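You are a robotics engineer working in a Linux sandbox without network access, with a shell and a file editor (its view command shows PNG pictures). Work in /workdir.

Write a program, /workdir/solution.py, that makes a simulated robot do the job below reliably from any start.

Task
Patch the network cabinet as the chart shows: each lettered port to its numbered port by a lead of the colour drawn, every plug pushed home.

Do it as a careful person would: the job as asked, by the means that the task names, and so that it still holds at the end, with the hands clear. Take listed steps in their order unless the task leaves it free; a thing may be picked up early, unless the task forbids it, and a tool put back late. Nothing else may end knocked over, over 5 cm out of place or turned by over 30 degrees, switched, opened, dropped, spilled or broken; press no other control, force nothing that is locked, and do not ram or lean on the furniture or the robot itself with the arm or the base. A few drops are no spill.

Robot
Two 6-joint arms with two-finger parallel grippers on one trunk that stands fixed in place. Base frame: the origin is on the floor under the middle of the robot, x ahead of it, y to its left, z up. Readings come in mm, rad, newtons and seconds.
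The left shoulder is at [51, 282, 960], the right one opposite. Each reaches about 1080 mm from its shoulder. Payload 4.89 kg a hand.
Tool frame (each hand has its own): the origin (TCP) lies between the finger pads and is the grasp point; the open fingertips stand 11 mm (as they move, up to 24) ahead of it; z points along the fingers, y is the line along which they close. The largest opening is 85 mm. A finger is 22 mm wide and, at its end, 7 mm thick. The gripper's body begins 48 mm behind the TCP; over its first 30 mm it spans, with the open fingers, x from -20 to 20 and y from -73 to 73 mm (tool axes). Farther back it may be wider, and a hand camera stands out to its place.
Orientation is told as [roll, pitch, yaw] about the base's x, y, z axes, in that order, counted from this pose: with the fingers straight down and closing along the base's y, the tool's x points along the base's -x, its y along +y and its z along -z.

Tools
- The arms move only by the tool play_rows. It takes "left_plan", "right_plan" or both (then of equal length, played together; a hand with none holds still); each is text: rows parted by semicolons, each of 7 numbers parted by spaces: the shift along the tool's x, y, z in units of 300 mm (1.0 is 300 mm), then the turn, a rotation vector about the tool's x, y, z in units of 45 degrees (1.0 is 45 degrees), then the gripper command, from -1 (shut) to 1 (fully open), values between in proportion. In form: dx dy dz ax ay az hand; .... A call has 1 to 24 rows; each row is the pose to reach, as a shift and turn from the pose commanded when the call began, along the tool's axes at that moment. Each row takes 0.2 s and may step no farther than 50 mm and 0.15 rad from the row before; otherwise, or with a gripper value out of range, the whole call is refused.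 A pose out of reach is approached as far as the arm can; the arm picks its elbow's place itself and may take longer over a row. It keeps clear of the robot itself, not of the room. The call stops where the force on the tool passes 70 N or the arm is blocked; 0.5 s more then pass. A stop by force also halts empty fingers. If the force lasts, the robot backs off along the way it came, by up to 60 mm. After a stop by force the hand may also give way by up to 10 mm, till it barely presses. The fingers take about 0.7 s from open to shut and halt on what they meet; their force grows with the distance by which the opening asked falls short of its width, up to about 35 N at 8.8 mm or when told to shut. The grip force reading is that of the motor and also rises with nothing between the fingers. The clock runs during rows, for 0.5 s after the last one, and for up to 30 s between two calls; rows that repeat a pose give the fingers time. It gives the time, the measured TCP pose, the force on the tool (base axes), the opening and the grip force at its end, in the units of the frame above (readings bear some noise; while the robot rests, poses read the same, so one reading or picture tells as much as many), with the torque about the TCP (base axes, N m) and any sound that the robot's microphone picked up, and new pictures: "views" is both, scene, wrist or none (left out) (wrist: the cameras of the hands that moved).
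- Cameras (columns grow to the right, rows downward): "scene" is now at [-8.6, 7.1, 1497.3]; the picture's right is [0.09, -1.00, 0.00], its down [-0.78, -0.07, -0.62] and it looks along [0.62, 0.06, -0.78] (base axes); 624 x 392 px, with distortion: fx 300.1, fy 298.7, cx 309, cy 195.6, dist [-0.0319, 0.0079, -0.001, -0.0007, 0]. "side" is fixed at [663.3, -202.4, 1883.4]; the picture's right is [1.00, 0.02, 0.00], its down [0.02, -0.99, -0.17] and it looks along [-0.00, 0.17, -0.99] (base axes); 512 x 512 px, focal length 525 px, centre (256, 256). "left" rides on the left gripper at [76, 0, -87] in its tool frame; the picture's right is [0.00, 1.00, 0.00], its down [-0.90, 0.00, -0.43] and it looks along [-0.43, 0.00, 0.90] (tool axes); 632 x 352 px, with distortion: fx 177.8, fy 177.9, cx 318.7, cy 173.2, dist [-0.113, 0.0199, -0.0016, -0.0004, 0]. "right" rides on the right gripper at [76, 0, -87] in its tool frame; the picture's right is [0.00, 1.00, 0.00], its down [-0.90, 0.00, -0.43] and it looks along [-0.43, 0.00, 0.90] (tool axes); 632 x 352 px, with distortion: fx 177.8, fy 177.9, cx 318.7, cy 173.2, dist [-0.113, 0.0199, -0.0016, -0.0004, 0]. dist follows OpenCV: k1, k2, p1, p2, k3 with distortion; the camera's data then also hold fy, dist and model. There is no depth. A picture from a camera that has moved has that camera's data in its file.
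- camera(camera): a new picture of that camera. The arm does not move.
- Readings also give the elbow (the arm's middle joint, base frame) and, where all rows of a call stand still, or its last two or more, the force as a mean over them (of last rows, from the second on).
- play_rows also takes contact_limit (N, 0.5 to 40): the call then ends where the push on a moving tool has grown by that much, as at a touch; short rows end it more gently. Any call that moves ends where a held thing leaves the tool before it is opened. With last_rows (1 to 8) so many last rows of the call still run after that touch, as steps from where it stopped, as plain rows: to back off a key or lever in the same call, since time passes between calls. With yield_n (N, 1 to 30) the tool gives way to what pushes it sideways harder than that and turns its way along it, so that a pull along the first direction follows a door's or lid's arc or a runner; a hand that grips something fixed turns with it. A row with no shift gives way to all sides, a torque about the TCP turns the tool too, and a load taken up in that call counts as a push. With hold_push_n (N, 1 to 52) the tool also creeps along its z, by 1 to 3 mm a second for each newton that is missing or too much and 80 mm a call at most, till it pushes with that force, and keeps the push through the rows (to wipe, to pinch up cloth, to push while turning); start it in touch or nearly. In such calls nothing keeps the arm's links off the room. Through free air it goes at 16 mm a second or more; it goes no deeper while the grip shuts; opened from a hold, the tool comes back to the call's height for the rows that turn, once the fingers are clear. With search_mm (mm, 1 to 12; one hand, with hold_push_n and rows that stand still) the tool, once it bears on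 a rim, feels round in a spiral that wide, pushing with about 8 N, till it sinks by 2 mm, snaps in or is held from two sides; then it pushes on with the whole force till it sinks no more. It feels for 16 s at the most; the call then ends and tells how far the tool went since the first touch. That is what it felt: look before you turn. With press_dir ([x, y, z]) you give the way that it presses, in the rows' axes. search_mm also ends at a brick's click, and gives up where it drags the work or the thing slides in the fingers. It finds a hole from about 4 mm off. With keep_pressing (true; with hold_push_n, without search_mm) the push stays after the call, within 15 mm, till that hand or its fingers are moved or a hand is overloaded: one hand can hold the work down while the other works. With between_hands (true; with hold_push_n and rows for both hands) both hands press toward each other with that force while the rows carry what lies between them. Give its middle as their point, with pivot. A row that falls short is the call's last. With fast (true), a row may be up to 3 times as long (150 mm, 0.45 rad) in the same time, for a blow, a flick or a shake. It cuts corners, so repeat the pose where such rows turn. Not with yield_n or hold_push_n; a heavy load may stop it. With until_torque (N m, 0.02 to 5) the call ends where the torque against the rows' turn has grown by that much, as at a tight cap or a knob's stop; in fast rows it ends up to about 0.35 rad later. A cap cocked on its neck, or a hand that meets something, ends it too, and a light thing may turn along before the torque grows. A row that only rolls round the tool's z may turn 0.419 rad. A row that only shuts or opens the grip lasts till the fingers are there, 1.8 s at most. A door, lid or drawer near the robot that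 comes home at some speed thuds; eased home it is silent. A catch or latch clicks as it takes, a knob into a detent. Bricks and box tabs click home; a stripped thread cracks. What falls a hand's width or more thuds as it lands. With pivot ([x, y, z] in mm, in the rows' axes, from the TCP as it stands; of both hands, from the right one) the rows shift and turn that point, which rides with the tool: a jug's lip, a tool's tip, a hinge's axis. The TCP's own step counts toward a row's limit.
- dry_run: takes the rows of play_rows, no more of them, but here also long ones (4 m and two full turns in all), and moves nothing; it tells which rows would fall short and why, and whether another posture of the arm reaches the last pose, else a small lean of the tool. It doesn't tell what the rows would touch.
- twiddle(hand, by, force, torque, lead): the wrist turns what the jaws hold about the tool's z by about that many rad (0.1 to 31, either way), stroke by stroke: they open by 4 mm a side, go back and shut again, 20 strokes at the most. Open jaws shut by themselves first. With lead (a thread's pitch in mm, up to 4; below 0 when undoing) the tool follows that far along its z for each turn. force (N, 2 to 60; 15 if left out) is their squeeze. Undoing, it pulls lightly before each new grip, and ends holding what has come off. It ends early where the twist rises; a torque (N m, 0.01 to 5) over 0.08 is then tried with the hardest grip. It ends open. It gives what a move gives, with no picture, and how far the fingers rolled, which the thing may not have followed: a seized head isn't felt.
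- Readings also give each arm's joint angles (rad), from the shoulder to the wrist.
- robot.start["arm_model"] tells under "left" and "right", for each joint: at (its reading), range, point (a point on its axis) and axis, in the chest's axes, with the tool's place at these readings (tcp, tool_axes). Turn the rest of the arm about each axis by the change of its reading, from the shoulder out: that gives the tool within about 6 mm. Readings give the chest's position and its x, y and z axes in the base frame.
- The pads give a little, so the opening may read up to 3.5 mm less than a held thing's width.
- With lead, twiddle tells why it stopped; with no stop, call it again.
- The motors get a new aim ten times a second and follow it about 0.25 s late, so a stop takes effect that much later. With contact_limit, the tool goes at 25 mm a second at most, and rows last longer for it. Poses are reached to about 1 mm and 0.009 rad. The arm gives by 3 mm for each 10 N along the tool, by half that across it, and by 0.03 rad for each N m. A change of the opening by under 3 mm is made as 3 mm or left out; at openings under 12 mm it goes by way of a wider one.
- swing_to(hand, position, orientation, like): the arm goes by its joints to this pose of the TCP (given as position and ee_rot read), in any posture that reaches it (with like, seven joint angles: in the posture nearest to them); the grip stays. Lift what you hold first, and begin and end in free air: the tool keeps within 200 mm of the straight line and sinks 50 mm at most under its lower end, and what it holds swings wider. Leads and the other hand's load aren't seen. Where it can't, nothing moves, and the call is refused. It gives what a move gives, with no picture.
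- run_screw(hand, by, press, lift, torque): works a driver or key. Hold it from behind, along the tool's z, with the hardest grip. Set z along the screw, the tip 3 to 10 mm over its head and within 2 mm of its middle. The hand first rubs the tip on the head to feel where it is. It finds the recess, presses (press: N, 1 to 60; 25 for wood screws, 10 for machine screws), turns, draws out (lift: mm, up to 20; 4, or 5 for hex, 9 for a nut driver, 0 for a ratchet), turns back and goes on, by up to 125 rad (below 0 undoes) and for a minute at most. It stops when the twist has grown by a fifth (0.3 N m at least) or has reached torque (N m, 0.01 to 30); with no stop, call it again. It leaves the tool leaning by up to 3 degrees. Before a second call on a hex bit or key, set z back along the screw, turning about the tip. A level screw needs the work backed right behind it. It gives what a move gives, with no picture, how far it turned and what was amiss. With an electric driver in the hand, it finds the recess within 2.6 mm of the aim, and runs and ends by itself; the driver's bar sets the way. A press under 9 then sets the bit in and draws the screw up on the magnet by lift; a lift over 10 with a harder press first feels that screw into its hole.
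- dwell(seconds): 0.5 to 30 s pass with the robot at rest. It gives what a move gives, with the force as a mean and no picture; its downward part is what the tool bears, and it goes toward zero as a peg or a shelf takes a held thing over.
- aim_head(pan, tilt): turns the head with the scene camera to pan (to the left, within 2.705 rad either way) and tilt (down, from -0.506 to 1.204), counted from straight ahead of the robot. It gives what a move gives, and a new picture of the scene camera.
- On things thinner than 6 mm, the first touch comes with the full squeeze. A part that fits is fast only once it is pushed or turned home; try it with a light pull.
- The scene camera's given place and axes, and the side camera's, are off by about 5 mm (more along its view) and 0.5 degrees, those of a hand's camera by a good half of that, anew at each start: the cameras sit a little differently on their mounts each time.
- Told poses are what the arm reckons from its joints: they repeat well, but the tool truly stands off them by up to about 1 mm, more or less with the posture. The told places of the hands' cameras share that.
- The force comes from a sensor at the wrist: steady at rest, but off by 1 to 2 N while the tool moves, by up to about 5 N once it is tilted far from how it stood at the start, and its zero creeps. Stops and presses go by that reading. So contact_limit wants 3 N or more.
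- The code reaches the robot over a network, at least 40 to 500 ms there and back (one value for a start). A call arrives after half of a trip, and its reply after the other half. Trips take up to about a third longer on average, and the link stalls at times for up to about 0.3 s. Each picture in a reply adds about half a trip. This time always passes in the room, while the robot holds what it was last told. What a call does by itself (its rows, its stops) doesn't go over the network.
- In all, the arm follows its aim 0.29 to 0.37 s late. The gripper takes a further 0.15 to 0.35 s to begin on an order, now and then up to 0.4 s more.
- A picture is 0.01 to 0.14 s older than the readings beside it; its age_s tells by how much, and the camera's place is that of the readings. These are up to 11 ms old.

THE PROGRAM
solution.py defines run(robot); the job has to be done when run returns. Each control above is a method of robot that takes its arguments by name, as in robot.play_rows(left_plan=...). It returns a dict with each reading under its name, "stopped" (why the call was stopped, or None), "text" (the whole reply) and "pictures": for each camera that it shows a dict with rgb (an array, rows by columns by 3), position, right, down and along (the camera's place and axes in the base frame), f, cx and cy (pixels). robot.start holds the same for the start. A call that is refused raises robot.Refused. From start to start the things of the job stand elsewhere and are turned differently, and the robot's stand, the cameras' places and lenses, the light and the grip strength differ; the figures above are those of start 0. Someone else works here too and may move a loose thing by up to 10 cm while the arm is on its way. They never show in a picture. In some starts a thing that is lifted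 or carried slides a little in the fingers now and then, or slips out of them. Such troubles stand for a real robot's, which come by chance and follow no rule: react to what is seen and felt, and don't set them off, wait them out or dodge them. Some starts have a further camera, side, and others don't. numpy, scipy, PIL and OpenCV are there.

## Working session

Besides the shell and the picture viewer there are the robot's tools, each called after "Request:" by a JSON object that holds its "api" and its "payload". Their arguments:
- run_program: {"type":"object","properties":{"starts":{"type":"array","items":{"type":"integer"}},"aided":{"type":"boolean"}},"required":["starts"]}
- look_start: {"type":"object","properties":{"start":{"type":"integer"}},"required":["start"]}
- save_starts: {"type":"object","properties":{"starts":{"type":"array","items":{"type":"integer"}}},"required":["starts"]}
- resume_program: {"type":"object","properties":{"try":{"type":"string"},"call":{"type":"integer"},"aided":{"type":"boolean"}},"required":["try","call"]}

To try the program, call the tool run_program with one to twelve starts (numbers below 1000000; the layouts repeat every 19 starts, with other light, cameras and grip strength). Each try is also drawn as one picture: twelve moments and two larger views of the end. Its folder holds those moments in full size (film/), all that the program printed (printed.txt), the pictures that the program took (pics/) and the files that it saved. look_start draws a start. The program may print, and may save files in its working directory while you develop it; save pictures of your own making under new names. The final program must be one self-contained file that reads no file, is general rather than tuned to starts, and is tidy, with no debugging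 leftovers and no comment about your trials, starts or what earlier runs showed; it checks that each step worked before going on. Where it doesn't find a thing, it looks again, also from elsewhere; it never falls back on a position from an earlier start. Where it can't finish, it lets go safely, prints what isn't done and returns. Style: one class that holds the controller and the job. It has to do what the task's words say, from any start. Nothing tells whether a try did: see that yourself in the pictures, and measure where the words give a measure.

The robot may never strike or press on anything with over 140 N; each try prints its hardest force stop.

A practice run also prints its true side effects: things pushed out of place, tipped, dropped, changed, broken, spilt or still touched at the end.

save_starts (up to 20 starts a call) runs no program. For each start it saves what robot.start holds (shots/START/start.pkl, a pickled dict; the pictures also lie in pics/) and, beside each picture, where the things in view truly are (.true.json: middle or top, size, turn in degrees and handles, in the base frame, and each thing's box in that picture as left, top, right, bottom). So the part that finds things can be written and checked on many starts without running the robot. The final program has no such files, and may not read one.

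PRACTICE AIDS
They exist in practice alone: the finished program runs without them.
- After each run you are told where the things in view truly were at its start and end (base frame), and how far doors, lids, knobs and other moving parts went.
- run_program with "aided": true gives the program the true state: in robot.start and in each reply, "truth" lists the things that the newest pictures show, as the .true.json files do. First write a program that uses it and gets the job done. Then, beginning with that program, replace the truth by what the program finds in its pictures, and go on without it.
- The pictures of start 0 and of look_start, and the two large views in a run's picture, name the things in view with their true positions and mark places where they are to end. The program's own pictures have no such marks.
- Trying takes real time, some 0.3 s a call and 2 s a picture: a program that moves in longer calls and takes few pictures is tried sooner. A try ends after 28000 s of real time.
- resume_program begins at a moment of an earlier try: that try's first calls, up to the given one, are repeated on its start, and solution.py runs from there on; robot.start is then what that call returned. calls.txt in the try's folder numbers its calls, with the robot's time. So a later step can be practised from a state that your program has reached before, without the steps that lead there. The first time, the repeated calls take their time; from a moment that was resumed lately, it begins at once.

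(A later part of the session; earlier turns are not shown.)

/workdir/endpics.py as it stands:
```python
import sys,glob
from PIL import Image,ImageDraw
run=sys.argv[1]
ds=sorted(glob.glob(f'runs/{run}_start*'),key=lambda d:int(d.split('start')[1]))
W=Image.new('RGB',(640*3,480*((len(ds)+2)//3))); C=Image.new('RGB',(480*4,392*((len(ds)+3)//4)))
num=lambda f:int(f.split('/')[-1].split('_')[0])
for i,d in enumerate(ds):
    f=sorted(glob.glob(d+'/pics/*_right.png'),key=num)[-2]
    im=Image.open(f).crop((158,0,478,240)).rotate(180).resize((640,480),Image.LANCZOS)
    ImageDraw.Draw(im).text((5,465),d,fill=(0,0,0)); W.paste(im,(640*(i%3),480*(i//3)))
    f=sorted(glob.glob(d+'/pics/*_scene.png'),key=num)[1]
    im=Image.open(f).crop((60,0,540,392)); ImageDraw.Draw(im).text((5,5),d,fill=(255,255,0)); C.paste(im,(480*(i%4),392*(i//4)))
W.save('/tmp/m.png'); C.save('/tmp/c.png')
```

Request:
{"api": "run_program", "payload": {"starts": [2851,4753,6658,8560,11411,13314,15218,24705,34206,47509,66516,285013]}}

```text
start 2851: the program ran to its end; ended at 1764 s after 673 calls; force stops 0; side effects: none; picture: runs/030_start2851/film.png
truly, at the start (base frame, mm): blue patch lead middle [394.0, -149.0, 745.0]; blue plug middle [493.0, -128.0, 748.0], turned -65.0 degrees; blue plug middle [474.0, -88.0, 748.0], turned -65.0 degrees; yellow patch lead middle [854.0, -40.0, 751.0]; yellow plug middle [766.0, -86.0, 748.0], turned 105.0 degrees; yellow plug middle [755.0, -44.0, 748.0], turned 105.0 degrees; blue patch lead middle [447.0, -73.0, 752.0]; blue plug middle [542.0, -47.0, 748.0], turned -64.0 degrees; blue plug middle [522.0, -8.0, 748.0], turned -64.0 degrees; green patch lead middle [942.0, -60.0, 745.0]; green plug middle [841.0, -60.0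, 748.0], turned 77.0 degrees; green plug middle [850.0, -17.0, 748.0], turned 77.0 degrees; red patch lead middle [344.0, -1.0, 745.0]; red plug middle [441.0, -29.0, 748.0], turned -93.0 degrees; red plug middle [444.0, 15.0, 748.0], turned -93.0 degrees; yellow patch lead middle [970.0, 54.0, 745.0]
truly, at the end (base frame, mm): blue patch lead middle [587.0, -23.0, 791.0]; blue plug middle [594.0, 26.0, 777.0], turned 9.0 degrees; blue plug middle [615.0, 93.0, 832.0], turned 10.0 degrees; yellow patch lead middle [754.0, 7.0, 777.0]; yellow plug middle [705.0, 105.0, 832.0], turned 10.0 degrees; yellow plug middle [773.0, 48.0, 777.0], turned 10.0 degrees; blue patch lead middle [604.0, -22.0, 785.0]; blue plug middle [624.0, 30.0, 777.0], turned 9.0 degrees; blue plug middle [554.0, 86.0, 832.0], turned 5.0 degrees; green patch lead middle [698.0, -4.0, 791.0]; green plug middle [733.0, 110.0, 832.0], turned 5.0 degrees; green plug middle [713.0, 41.0, 777.0], turned 10.0 degrees; red patch lead middle [743.0, -9.0, 814.0]; red plug middle [743.0, 45.0, 777.0], turned 9.0 degrees; red plug middle [763.0, 114.0, 832.0], turned 5.0 degrees; yellow patch lead middle [552.0, -26.0, 801.0]

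start 4753: the program ran to its end; ended at 1700 s after 722 calls; force stops 0; side effects: none; picture: runs/030_start4753/film.png
truly, at the start (base frame, mm): blue patch lead middle [448.0, -50.0, 745.0]; blue plug middle [549.0, -45.0, 748.0], turned -75.0 degrees; blue plug middle [537.0, -2.0, 748.0], turned -75.0 degrees; yellow patch lead middle [898.0, -28.0, 745.0]; yellow plug middle [800.0, -52.0, 748.0], turned 91.0 degrees; yellow plug middle [799.0, -8.0, 748.0], turned 91.0 degrees; blue patch lead middle [281.0, 9.0, 745.0]; blue plug middle [381.0, -10.0, 748.0], turned -88.0 degrees; blue plug middle [379.0, 34.0, 748.0], turned -88.0 degrees; green patch lead middle [977.0, -23.0, 746.0]; green plug middle [876.0, -27.0, 748.0], turned 79.0 degrees; green plug middle [883.0, 17.0, 748.0], turned 80.0 degrees; red patch lead middle [336.0, 89.0, 745.0]; red plug middle [435.0, 67.0, 748.0], turned -90.0 degrees; red plug middle [435.0, 111.0, 748.0], turned -90.0 degrees; yellow patch lead middle [964.0, 70.0, 745.0]
truly, at the end (base frame, mm): blue patch lead middle [637.0, 22.0, 791.0]; blue plug middle [606.0, 136.0, 832.0], turned 13.0 degrees; blue plug middle [588.0, 67.0, 777.0], turned 12.0 degrees; yellow patch lead middle [546.0, 17.0, 791.0]; yellow plug middle [575.0, 131.0, 832.0], turned 9.0 degrees; yellow plug middle [559.0, 62.0, 777.0], turned 13.0 degrees; blue patch lead middle [615.0, 20.0, 802.0]; blue plug middle [547.0, 125.0, 832.0], turned 13.0 degrees; blue plug middle [617.0, 72.0, 777.0], turned 9.0 degrees; green patch lead middle [704.0, 43.0, 798.0]; green plug middle [676.0, 83.0, 777.0], turned 10.0 degrees; green plug middle [635.0, 142.0, 832.0], turned 13.0 degrees; red patch lead middle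 [760.0, 51.0, 776.0]; red plug middle [752.0, 164.0, 832.0], turned 9.0 degrees; red plug middle [735.0, 95.0, 777.0], turned 9.0 degrees; yellow patch lead middle [735.0, 38.0, 801.0]
Something was heard to fall.

start 6658: the program ran to its end; ended at 1670 s after 647 calls; force stops 0; side effects: none; picture: runs/030_start6658/film.png
truly, at the start (base frame, mm): blue patch lead middle [388.0, -153.0, 745.0]; blue plug middle [484.0, -122.0, 748.0], turned -59.0 degrees; blue plug middle [462.0, -84.0, 748.0], turned -59.0 degrees; yellow patch lead middle [993.0, -138.0, 744.0]; yellow plug middle [898.0, -104.0, 748.0], turned 58.0 degrees; yellow plug middle [922.0, -67.0, 748.0], turned 58.0 degrees; blue patch lead middle [288.0, -63.0, 745.0]; blue plug middle [390.0, -57.0, 748.0], turned -75.0 degrees; blue plug middle [376.0, -16.0, 748.0], turned -75.0 degrees; green patch lead middle [812.0, -61.0, 745.0]; green plug middle [724.0, -111.0, 748.0], turned 107.0 degrees; green plug middle [711.0, -69.0, 748.0], turned 107.0 degrees; red patch lead middle [423.0, -37.0, 745.0]; red plug middle [522.0, -18.0, 748.0], turned -66.0 degrees; red plug middle [504.0, 23.0, 748.0], turned -66.0 degrees; yellow patch lead middle [914.0, 8.0, 745.0]
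truly, at the end (base frame, mm): blue patch lead middle [546.0, 17.0, 777.0]; blue plug middle [569.0, 59.0, 777.0], turned 6.0 degrees; blue plug middle [505.0, 118.0, 832.0], turned 6.0 degrees; yellow patch lead middle [714.0, 20.0, 797.0]; yellow plug middle [718.0, 68.0, 777.0], turned 4.0 degrees; yellow plug middle [654.0, 129.0, 831.0], turned 4.0 degrees; blue patch lead middle [525.0, 9.0, 793.0]; blue plug middle [539.0, 56.0, 777.0], turned 6.0 degrees; blue plug middle [563.0, 122.0, 832.0], turned 2.0 degrees; green patch lead middle [647.0, 19.0, 789.0]; green plug middle [628.0, 62.0, 777.0], turned 2.0 degrees; green plug middle [594.0, 125.0, 832.0], turned 6.0 degrees; red patch lead middle [635.0, 11.0, 782.0]; red plug middle [623.0, 127.0, 832.0], turned 3.0 degrees; red plug middle [598.0, 59.0, 777.0], turned 3.0 degrees; yellow patch lead middle [491.0, 8.0, 799.0]
Something was heard to fall.

start 8560: the program ran to its end; ended at 1320 s after 588 calls; force stops 0; side effects: none; picture: runs/030_start8560/film.png
truly, at the start (base frame, mm): blue patch lead middle [311.0, 77.0, 745.0]; blue plug middle [360.0, -12.0, 748.0], turned -140.0 degrees; blue plug middle [392.0, 17.0, 748.0], turned -136.0 degrees; yellow patch lead middle [774.0, -304.0, 745.0]; yellow plug middle [679.0, -284.0, 748.0], turned 73.0 degrees; yellow plug middle [692.0, -242.0, 748.0], turned 73.0 degrees; blue patch lead middle [375.0, 108.0, 745.0]; blue plug middle [440.0, 27.0, 748.0], turned -130.0 degrees; blue plug middle [463.0, 65.0, 748.0], turned -129.0 degrees; green patch lead middle [888.0, -314.0, 745.0]; green plug middle [794.0, -276.0, 748.0], turned 55.0 degrees; green plug middle [819.0, -240.0, 748.0], turned 55.0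 degrees; red patch lead middle [420.0, 181.0, 745.0]; red plug middle [486.0, 105.0, 748.0], turned -126.0 degrees; red plug middle [513.0, 140.0, 748.0], turned -126.0 degrees; yellow patch lead middle [941.0, -256.0, 745.0]
truly, at the end (base frame, mm): blue patch lead middle [580.0, -122.0, 804.0]; blue plug middle [596.0, 3.0, 832.0], turned -17.0 degrees; blue plug middle [629.0, -78.0, 777.0], turned -22.0 degrees; yellow patch lead middle [582.0, -122.0, 800.0]; yellow plug middle [574.0, -57.0, 777.0], turned -19.0 degrees; yellow plug middle [624.0, -6.0, 832.0], turned -17.0 degrees; blue patch lead middle [619.0, -131.0, 792.0]; blue plug middle [653.0, -16.0, 832.0], turned -18.0 degrees; blue plug middle [602.0, -67.0, 777.0], turned -21.0 degrees; green patch lead middle [680.0, -148.0, 793.0]; green plug middle [686.0, -97.0, 777.0], turned -22.0 degrees; green plug middle [681.0, -26.0, 832.0], turned -18.0 degrees; red patch lead middle [680.0, -149.0, 792.0]; red plug middle [708.0, -37.0, 832.0], turned -21.0 degrees; red plug middle [658.0, -88.0, 777.0], turned -20.0 degrees; yellow patch lead middle [719.0, -168.0, 797.0]

start 11411: the program ran to its end; ended at 1430 s after 581 calls; force stops 0; side effects: none; picture: runs/030_start11411/film.png
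truly, at the start (base frame, mm): blue patch lead middle [389.0, -125.0, 745.0]; blue plug middle [484.0, -156.0, 748.0], turned -99.0 degrees; blue plug middle [491.0, -112.0, 748.0], turned -99.0 degrees; yellow patch lead middle [916.0, -192.0, 745.0]; yellow plug middle [816.0, -193.0, 748.0], turned 78.0 degrees; yellow plug middle [825.0, -150.0, 748.0], turned 78.0 degrees; blue patch lead middle [272.0, -51.0, 745.0]; blue plug middle [366.0, -90.0, 748.0], turned -99.0 degrees; blue plug middle [373.0, -46.0, 748.0], turned -99.0 degrees; green patch lead middle [944.0, -100.0, 745.0]; green plug middle [844.0, -117.0, 748.0], turned 87.0 degrees; green plug middle [846.0, -73.0, 748.0], turned 87.0 degrees; red patch lead middle [288.0, 13.0, 745.0]; red plug middle [386.0, -12.0, 748.0], turned -92.0 degrees; red plug middle [387.0, 32.0, 748.0], turned -92.0 degrees; yellow patch lead middle [982.0, -24.0, 745.0]
truly, at the end (base frame, mm): blue patch lead middle [575.0, -124.0, 775.0]; blue plug middle [595.0, -18.0, 832.0], turned -10.0 degrees; blue plug middle [555.0, -77.0, 777.0], turned -11.0 degrees; yellow patch lead middle [510.0, -124.0, 811.0]; yellow plug middle [565.0, -13.0, 832.0], turned -11.0 degrees; yellow plug middle [527.0, -73.0, 777.0], turned -7.0 degrees; blue patch lead middle [547.0, -130.0, 812.0]; blue plug middle [536.0, -9.0, 832.0], turned -8.0 degrees; blue plug middle [585.0, -82.0, 777.0], turned -9.0 degrees; green patch lead middle [645.0, -143.0, 792.0]; green plug middle [644.0, -91.0, 777.0], turned -11.0 degrees; green plug middle [626.0, -23.0, 832.0], turned -6.0 degrees; red patch lead middle [649.0, -143.0, 792.0]; red plug middle [654.0, -27.0, 832.0], turned -11.0 degrees; red plug middle [615.0, -88.0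, 777.0], turned -8.0 degrees; yellow patch lead middle [689.0, -155.0, 799.0]

start 13314: the program ran to its end; ended at 1317 s after 553 calls; force stops 0; side effects: none; picture: runs/030_start13314/film.png
truly, at the start (base frame, mm): blue patch lead middle [467.0, -89.0, 745.0]; blue plug middle [558.0, -132.0, 748.0], turned -102.0 degrees; blue plug middle [568.0, -89.0, 748.0], turned -102.0 degrees; yellow patch lead middle [783.0, -310.0, 745.0]; yellow plug middle [711.0, -245.0, 748.0], turned 45.0 degrees; yellow plug middle [743.0, -214.0, 748.0], turned 45.0 degrees; blue patch lead middle [445.0, 78.0, 745.0]; blue plug middle [519.0, 8.0, 748.0], turned -120.0 degrees; blue plug middle [541.0, 46.0, 748.0], turned -120.0 degrees; green patch lead middle [913.0, -302.0, 745.0]; green plug middle [813.0, -285.0, 748.0], turned 68.0 degrees; green plug middle [830.0, -244.0, 748.0], turned 68.0 degrees; red patch lead middle [491.0, 172.0, 745.0]; red plug middle [548.0, 88.0, 748.0], turned -133.0 degrees; red plug middle [578.0, 120.0, 748.0], turned -133.0 degrees; yellow patch lead middle [994.0, -281.0, 745.0]
truly, at the end (base frame, mm): blue patch lead middle [620.0, -108.0, 793.0]; blue plug middle [696.0, -16.0, 832.0], turned -43.0 degrees; blue plug middle [629.0, -41.0, 777.0], turned -43.0 degrees; yellow patch lead middle [561.0, -31.0, 815.0]; yellow plug middle [674.0, 6.0, 832.0], turned -46.0 degrees; yellow plug middle [608.0, -20.0, 777.0], turned -42.0 degrees; blue patch lead middle [606.0, -91.0, 805.0]; blue plug middle [653.0, 26.0, 832.0], turned -42.0 degrees; blue plug middle [650.0, -62.0, 777.0], turned -46.0 degrees; green patch lead middle [671.0, -148.0, 793.0]; green plug middle [693.0, -103.0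, 777.0], turned -46.0 degrees; green plug middle [718.0, -37.0, 832.0], turned -42.0 degrees; red patch lead middle [661.0, -145.0, 788.0]; red plug middle [739.0, -57.0, 832.0], turned -46.0 degrees; red plug middle [672.0, -83.0, 777.0], turned -46.0 degrees; yellow patch lead middle [717.0, -194.0, 790.0]
A lead slipped out of the fingers.

start 15218: the program ran to its end; ended at 1486 s after 653 calls; force stops 0; side effects: none; picture: runs/030_start15218/film.png
truly, at the start (base frame, mm): blue patch lead middle [426.0, -123.0, 745.0]; blue plug middle [507.0, -146.0, 748.0], turned -118.0 degrees; blue plug middle [528.0, -107.0, 748.0], turned -118.0 degrees; yellow patch lead middle [865.0, -70.0, 745.0]; yellow plug middle [768.0, -97.0, 748.0], turned 93.0 degrees; yellow plug middle [766.0, -53.0, 748.0], turned 93.0 degrees; blue patch lead middle [304.0, -76.0, 745.0]; blue plug middle [402.0, -103.0, 748.0], turned -93.0 degrees; blue plug middle [404.0, -59.0, 748.0], turned -93.0 degrees; green patch lead middle [950.0, -97.0, 746.0]; green plug middle [851.0, -119.0, 748.0], turned 90.0 degrees; green plug middle [852.0, -75.0, 748.0], turned 90.0 degrees; red patch lead middle [330.0, 1.0, 745.0]; red plug middle [429.0, -12.0, 748.0], turned -85.0 degrees; red plug middle [426.0, 31.0, 748.0], turned -85.0 degrees; yellow patch lead middle [950.0, -13.0, 745.0]
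truly, at the end (base frame, mm): blue patch lead middle [607.0, 3.0, 787.0]; blue plug middle [592.0, 89.0, 832.0], turned -6.0 degrees; blue plug middle [558.0, 26.0, 777.0], turned -6.0 degrees; yellow patch lead middle [549.0, -25.0, 778.0]; yellow plug middle [528.0, 28.0, 777.0], turned -6.0 degrees; yellow plug middle [563.0, 90.0, 832.0], turned -2.0 degrees; blue patch lead middle [534.0, -24.0, 814.0]; blue plug middle [533.0, 93.0, 832.0], turned -3.0 degrees; blue plug middle [588.0, 24.0, 777.0], turned -6.0 degrees; green patch lead middle [652.0, -32.0, 792.0]; green plug middle [647.0, 18.0, 777.0], turned -7.0 degrees; green plug middle [623.0, 87.0, 832.0], turned -2.0 degrees; red patch lead middle [656.0, -32.0, 790.0]; red plug middle [652.0, 84.0, 832.0], turned -6.0 degrees; red plug middle [618.0, 22.0, 777.0], turned -3.0 degrees; yellow patch lead middle [713.0, -40.0, 798.0]
A lead slipped out of the fingers.

start 24705: the program ran to its end; ended at 2084 s after 750 calls; force stops 0; side effects: none; picture: runs/030_start24705/film.png
truly, at the start (base frame, mm): blue patch lead middle [424.0, -8.0, 745.0]; blue plug middle [485.0, -89.0, 748.0], turned -130.0 degrees; blue plug middle [514.0, -55.0, 748.0], turned -130.0 degrees; yellow patch lead middle [843.0, -316.0, 745.0]; yellow plug middle [746.0, -287.0, 748.0], turned 61.0 degrees; yellow plug middle [768.0, -248.0, 748.0], turned 60.0 degrees; blue patch lead middle [407.0, 165.0, 746.0]; blue plug middle [407.0, 67.0, 748.0], turned -162.0 degrees; blue plug middle [472.0, 78.0, 748.0], turned -153.0 degrees; green patch lead middle [920.0, -257.0, 745.0]; green plug middle [822.0, -231.0, 748.0], turned 62.0 degrees; green plug middle [843.0, -192.0,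 748.0], turned 62.0 degrees; red patch lead middle [442.0, 176.0, 746.0]; red plug middle [519.0, 102.0, 748.0], turned -125.0 degrees; red plug middle [530.0, 143.0, 748.0], turned -127.0 degrees; yellow patch lead middle [939.0, -193.0, 745.0]
truly, at the end (base frame, mm): blue patch lead middle [573.0, -72.0, 790.0]; blue plug middle [643.0, 23.0, 832.0], turned -40.0 degrees; blue plug middle [578.0, -5.0, 777.0], turned -40.0 degrees; yellow patch lead middle [512.0, -17.0, 810.0]; yellow plug middle [620.0, 44.0, 832.0], turned -44.0 degrees; yellow plug middle [555.0, 15.0, 777.0], turned -40.0 degrees; blue patch lead middle [558.0, -56.0, 800.0]; blue plug middle [599.0, 64.0, 832.0], turned -40.0 degrees; blue plug middle [599.0, -24.0, 777.0], turned -44.0 degrees; green patch lead middle [628.0, -111.0, 797.0]; green plug middle [644.0, -65.0, 777.0], turned -42.0 degrees; green plug middle [666.0, 3.0, 832.0], turned -40.0 degrees; red patch lead middle [626.0, -79.0, 778.0]; red plug middle [621.0, -44.0, 777.0], turned -44.0 degrees; red plug middle [687.0, -16.0, 832.0], turned -44.0 degrees; yellow patch lead middle [671.0, -157.0, 796.0]

start 34206: the program ran to its end; ended at 1830 s after 684 calls; force stops 0; side effects: none; picture: runs/030_start34206/film.png
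truly, at the start (base frame, mm): blue patch lead middle [395.0, -98.0, 745.0]; blue plug middle [477.0, -158.0, 748.0], turned -113.0 degrees; blue plug middle [495.0, -118.0, 748.0], turned -113.0 degrees; yellow patch lead middle [896.0, -202.0, 746.0]; yellow plug middle [796.0, -221.0, 748.0], turned 88.0 degrees; yellow plug middle [799.0, -177.0, 748.0], turned 88.0 degrees; blue patch lead middle [289.0, -58.0, 745.0]; blue plug middle [384.0, -94.0, 748.0], turned -97.0 degrees; blue plug middle [391.0, -51.0, 748.0], turned -98.0 degrees; green patch lead middle [974.0, -177.0, 745.0]; green plug middle [879.0, -144.0, 748.0], turned 56.0 degrees; green plug middle [901.0, -106.0, 748.0], turned 58.0 degrees; red patch lead middle [323.0, 8.0, 745.0]; red plug middle [419.0, -22.0, 748.0], turned -95.0 degrees; red plug middle [423.0, 22.0, 748.0], turned -95.0 degrees; yellow patch lead middle [938.0, -60.0, 745.0]
truly, at the end (base frame, mm): blue patch lead middle [584.0, -130.0, 776.0]; blue plug middle [588.0, -15.0, 832.0], turned 1.0 degrees; blue plug middle [562.0, -82.0, 777.0], turned 1.0 degrees; yellow patch lead middle [526.0, -136.0, 816.0]; yellow plug middle [558.0, -17.0, 832.0], turned 1.0 degrees; yellow plug middle [533.0, -83.0, 777.0], turned 5.0 degrees; blue patch lead middle [553.0, -135.0, 814.0]; blue plug middle [529.0, -18.0, 832.0], turned 2.0 degrees; blue plug middle [593.0, -81.0, 777.0], turned 4.0 degrees; green patch lead middle [670.0, -124.0, 800.0]; green plug middle [619.0, -13.0, 832.0], turned -176.0 degrees; green plug middle [652.0, -77.0, 777.0], turned -179.0 degrees; red patch lead middle [660.0, -132.0, 793.0]; red plug middle [648.0, -13.0, 832.0], turned 2.0 degrees; red plug middle [622.0, -78.0, 777.0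], turned 2.0 degrees; yellow patch lead middle [712.0, -129.0, 811.0]
Something was heard to fall.
A lead slipped out of the fingers.

start 47509: the program ran to its end; ended at 1531 s after 624 calls; force stops 0; side effects: none; picture: runs/030_start47509/film.png
truly, at the start (base frame, mm): blue patch lead middle [468.0, -98.0, 745.0]; blue plug middle [560.0, -80.0, 748.0], turned -78.0 degrees; blue plug middle [551.0, -37.0, 748.0], turned -78.0 degrees; yellow patch lead middle [953.0, 3.0, 746.0]; yellow plug middle [866.0, -61.0, 748.0], turned 116.0 degrees; yellow plug middle [861.0, -13.0, 748.0], turned 119.0 degrees; blue patch lead middle [385.0, -41.0, 745.0]; blue plug middle [485.0, -53.0, 748.0], turned -84.0 degrees; blue plug middle [481.0, -9.0, 748.0], turned -84.0 degrees; green patch lead middle [980.0, 70.0, 745.0]; green plug middle [895.0, 27.0, 748.0], turned 98.0 degrees; green plug middle [874.0, 64.0, 748.0], turned 105.0 degrees; red patch lead middle [308.0, 16.0, 745.0]; red plug middle [408.0, 30.0, 748.0], turned -69.0 degrees; red plug middle [392.0, 72.0, 748.0], turned -69.0 degrees; yellow patch lead middle [965.0, 131.0, 745.0]
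truly, at the end (base frame, mm): blue patch lead middle [654.0, 27.0, 771.0]; blue plug middle [608.0, 103.0, 832.0], turned 12.0 degrees; blue plug middle [594.0, 32.0, 777.0], turned 12.0 degrees; yellow patch lead middle [556.0, -17.0, 787.0]; yellow plug middle [579.0, 96.0, 832.0], turned 12.0 degrees; yellow plug middle [566.0, 24.0, 777.0], turned 16.0 degrees; blue patch lead middle [623.0, -11.0, 813.0]; blue plug middle [551.0, 89.0, 832.0], turned 15.0 degrees; blue plug middle [623.0, 40.0, 777.0], turned 12.0 degrees; green patch lead middle [701.0, 4.0, 802.0]; green plug middle [638.0, 110.0, 832.0], turned -165.0 degrees; green plug middle [682.0, 54.0, 777.0], turned -168.0 degrees; red patch lead middle [702.0, 4.0, 797.0]; red plug middle [666.0, 117.0, 832.0], turned 12.0 degrees; red plug middle [653.0, 47.0, 777.0], turned 14.0 degrees; yellow patch lead middle [742.0, 11.0, 799.0]
Something was heard to fall.

start 66516: the program ran to its end; ended at 1818 s after 698 calls; force stops 0; side effects: none; picture: runs/030_start66516/film.png
truly, at the start (base frame, mm): blue patch lead middle [320.0, -117.0, 745.0]; blue plug middle [419.0, -142.0, 748.0], turned -91.0 degrees; blue plug middle [419.0, -98.0, 748.0], turned -91.0 degrees; yellow patch lead middle [996.0, -188.0, 745.0]; yellow plug middle [895.0, -188.0, 748.0], turned 78.0 degrees; yellow plug middle [905.0, -145.0, 748.0], turned 77.0 degrees; blue patch lead middle [440.0, -72.0, 745.0]; blue plug middle [543.0, -90.0, 748.0], turned -72.0 degrees; blue plug middle [530.0, -48.0, 748.0], turned -72.0 degrees; green patch lead middle [873.0, -119.0, 745.0]; green plug middle [768.0, -121.0, 748.0], turned 58.0 degrees; green plug middle [792.0, -83.0, 748.0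], turned 58.0 degrees; red patch lead middle [327.0, 80.0, 746.0]; red plug middle [404.0, 23.0, 748.0], turned -112.0 degrees; red plug middle [428.0, 54.0, 748.0], turned -111.0 degrees; yellow patch lead middle [976.0, -20.0, 745.0]
truly, at the end (base frame, mm): blue patch lead middle [506.0, 7.0, 803.0]; blue plug middle [521.0, 89.0, 832.0], turned -23.0 degrees; blue plug middle [555.0, 6.0, 777.0], turned -20.0 degrees; yellow patch lead middle [629.0, -75.0, 815.0]; yellow plug middle [695.0, -47.0, 777.0], turned -22.0 degrees; yellow plug middle [662.0, 35.0, 832.0], turned -21.0 degrees; blue patch lead middle [515.0, 2.0, 802.0]; blue plug middle [579.0, 67.0, 832.0], turned -19.0 degrees; blue plug middle [527.0, 17.0, 777.0], turned -21.0 degrees; green patch lead middle [657.0, 2.0, 835.0]; green plug middle [612.0, -15.0, 777.0], turned -19.0 degrees; green plug middle [607.0, 56.0, 833.0], turned -19.0 degrees; red patch lead middle [595.0, -60.0, 777.0]; red plug middle [634.0, 46.0, 832.0], turned -23.0 degrees; red plug middle [582.0, -4.0, 777.0], turned -23.0 degrees; yellow patch lead middle [471.0, -17.0, 808.0]
The hand caught on something as it rose.
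The hand caught on something as it rose.
The hand caught on something as it rose.
The hand caught on something as it rose.
The hand caught on something as it rose.
The hand caught on something as it rose.
The hand caught on something as it rose.
The hand caught on something as it rose.
The hand caught on something as it rose.
The hand caught on something as it rose.

start 285013: the program ran to its end; ended at 2913 s after 940 calls; force stops 0; side effects: none; picture: runs/030_start285013/film.png
truly, at the start (base frame, mm): blue patch lead middle [460.0, -164.0, 745.0]; blue plug middle [557.0, -132.0, 748.0], turned -59.0 degrees; blue plug middle [534.0, -94.0, 748.0], turned -59.0 degrees; yellow patch lead middle [866.0, -68.0, 746.0]; yellow plug middle [788.0, -112.0, 748.0], turned 126.0 degrees; yellow plug middle [762.0, -77.0, 748.0], turned 126.0 degrees; blue patch lead middle [359.0, -142.0, 745.0]; blue plug middle [459.0, -159.0, 748.0], turned -87.0 degrees; blue plug middle [457.0, -115.0, 748.0], turned -87.0 degrees; green patch lead middle [958.0, -67.0, 745.0]; green plug middle [858.0, -79.0, 748.0], turned 84.0 degrees; green plug middle [862.0, -35.0, 748.0], turned 84.0 degrees; red patch lead middle [347.0, -7.0, 745.0]; red plug middle [447.0, -22.0, 748.0], turned -86.0 degrees; red plug middle [444.0, 22.0, 748.0], turned -86.0 degrees; yellow patch lead middle [974.0, 64.0, 745.0]
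truly, at the end (base frame, mm): blue patch lead middle [606.0, -98.0, 776.0]; blue plug middle [607.0, 15.0, 832.0], turned 2.0 degrees; blue plug middle [582.0, -51.0, 777.0], turned 3.0 degrees; yellow patch lead middle [520.0, -82.0, 803.0]; yellow plug middle [577.0, 13.0, 832.0], turned 3.0 degrees; yellow plug middle [554.0, -54.0, 777.0], turned 7.0 degrees; blue patch lead middle [566.0, -97.0, 788.0]; blue plug middle [547.0, 11.0, 832.0], turned 3.0 degrees; blue plug middle [613.0, -49.0, 777.0], turned 6.0 degrees; green patch lead middle [683.0, -95.0, 794.0]; green plug middle [672.0, -45.0, 777.0], turned 2.0 degrees; green plug middle [638.0, 18.0, 832.0], turned 7.0 degrees; red patch lead middle [688.0, -93.0, 788.0]; red plug middle [667.0, 20.0, 832.0], turned 3.0 degrees; red plug middle [643.0, -47.0, 777.0], turned 6.0 degrees; yellow patch lead middle [749.0, -92.0, 796.0]
A lead slipped out of the fingers.
Something was heard to fall.
```

```bash
cd /workdir && cmp solution.py final_v9.py && echo same && python3 endpics.py 030 && wc solution.py
```

```text
same
 1490  9112 76514 solution.py
```

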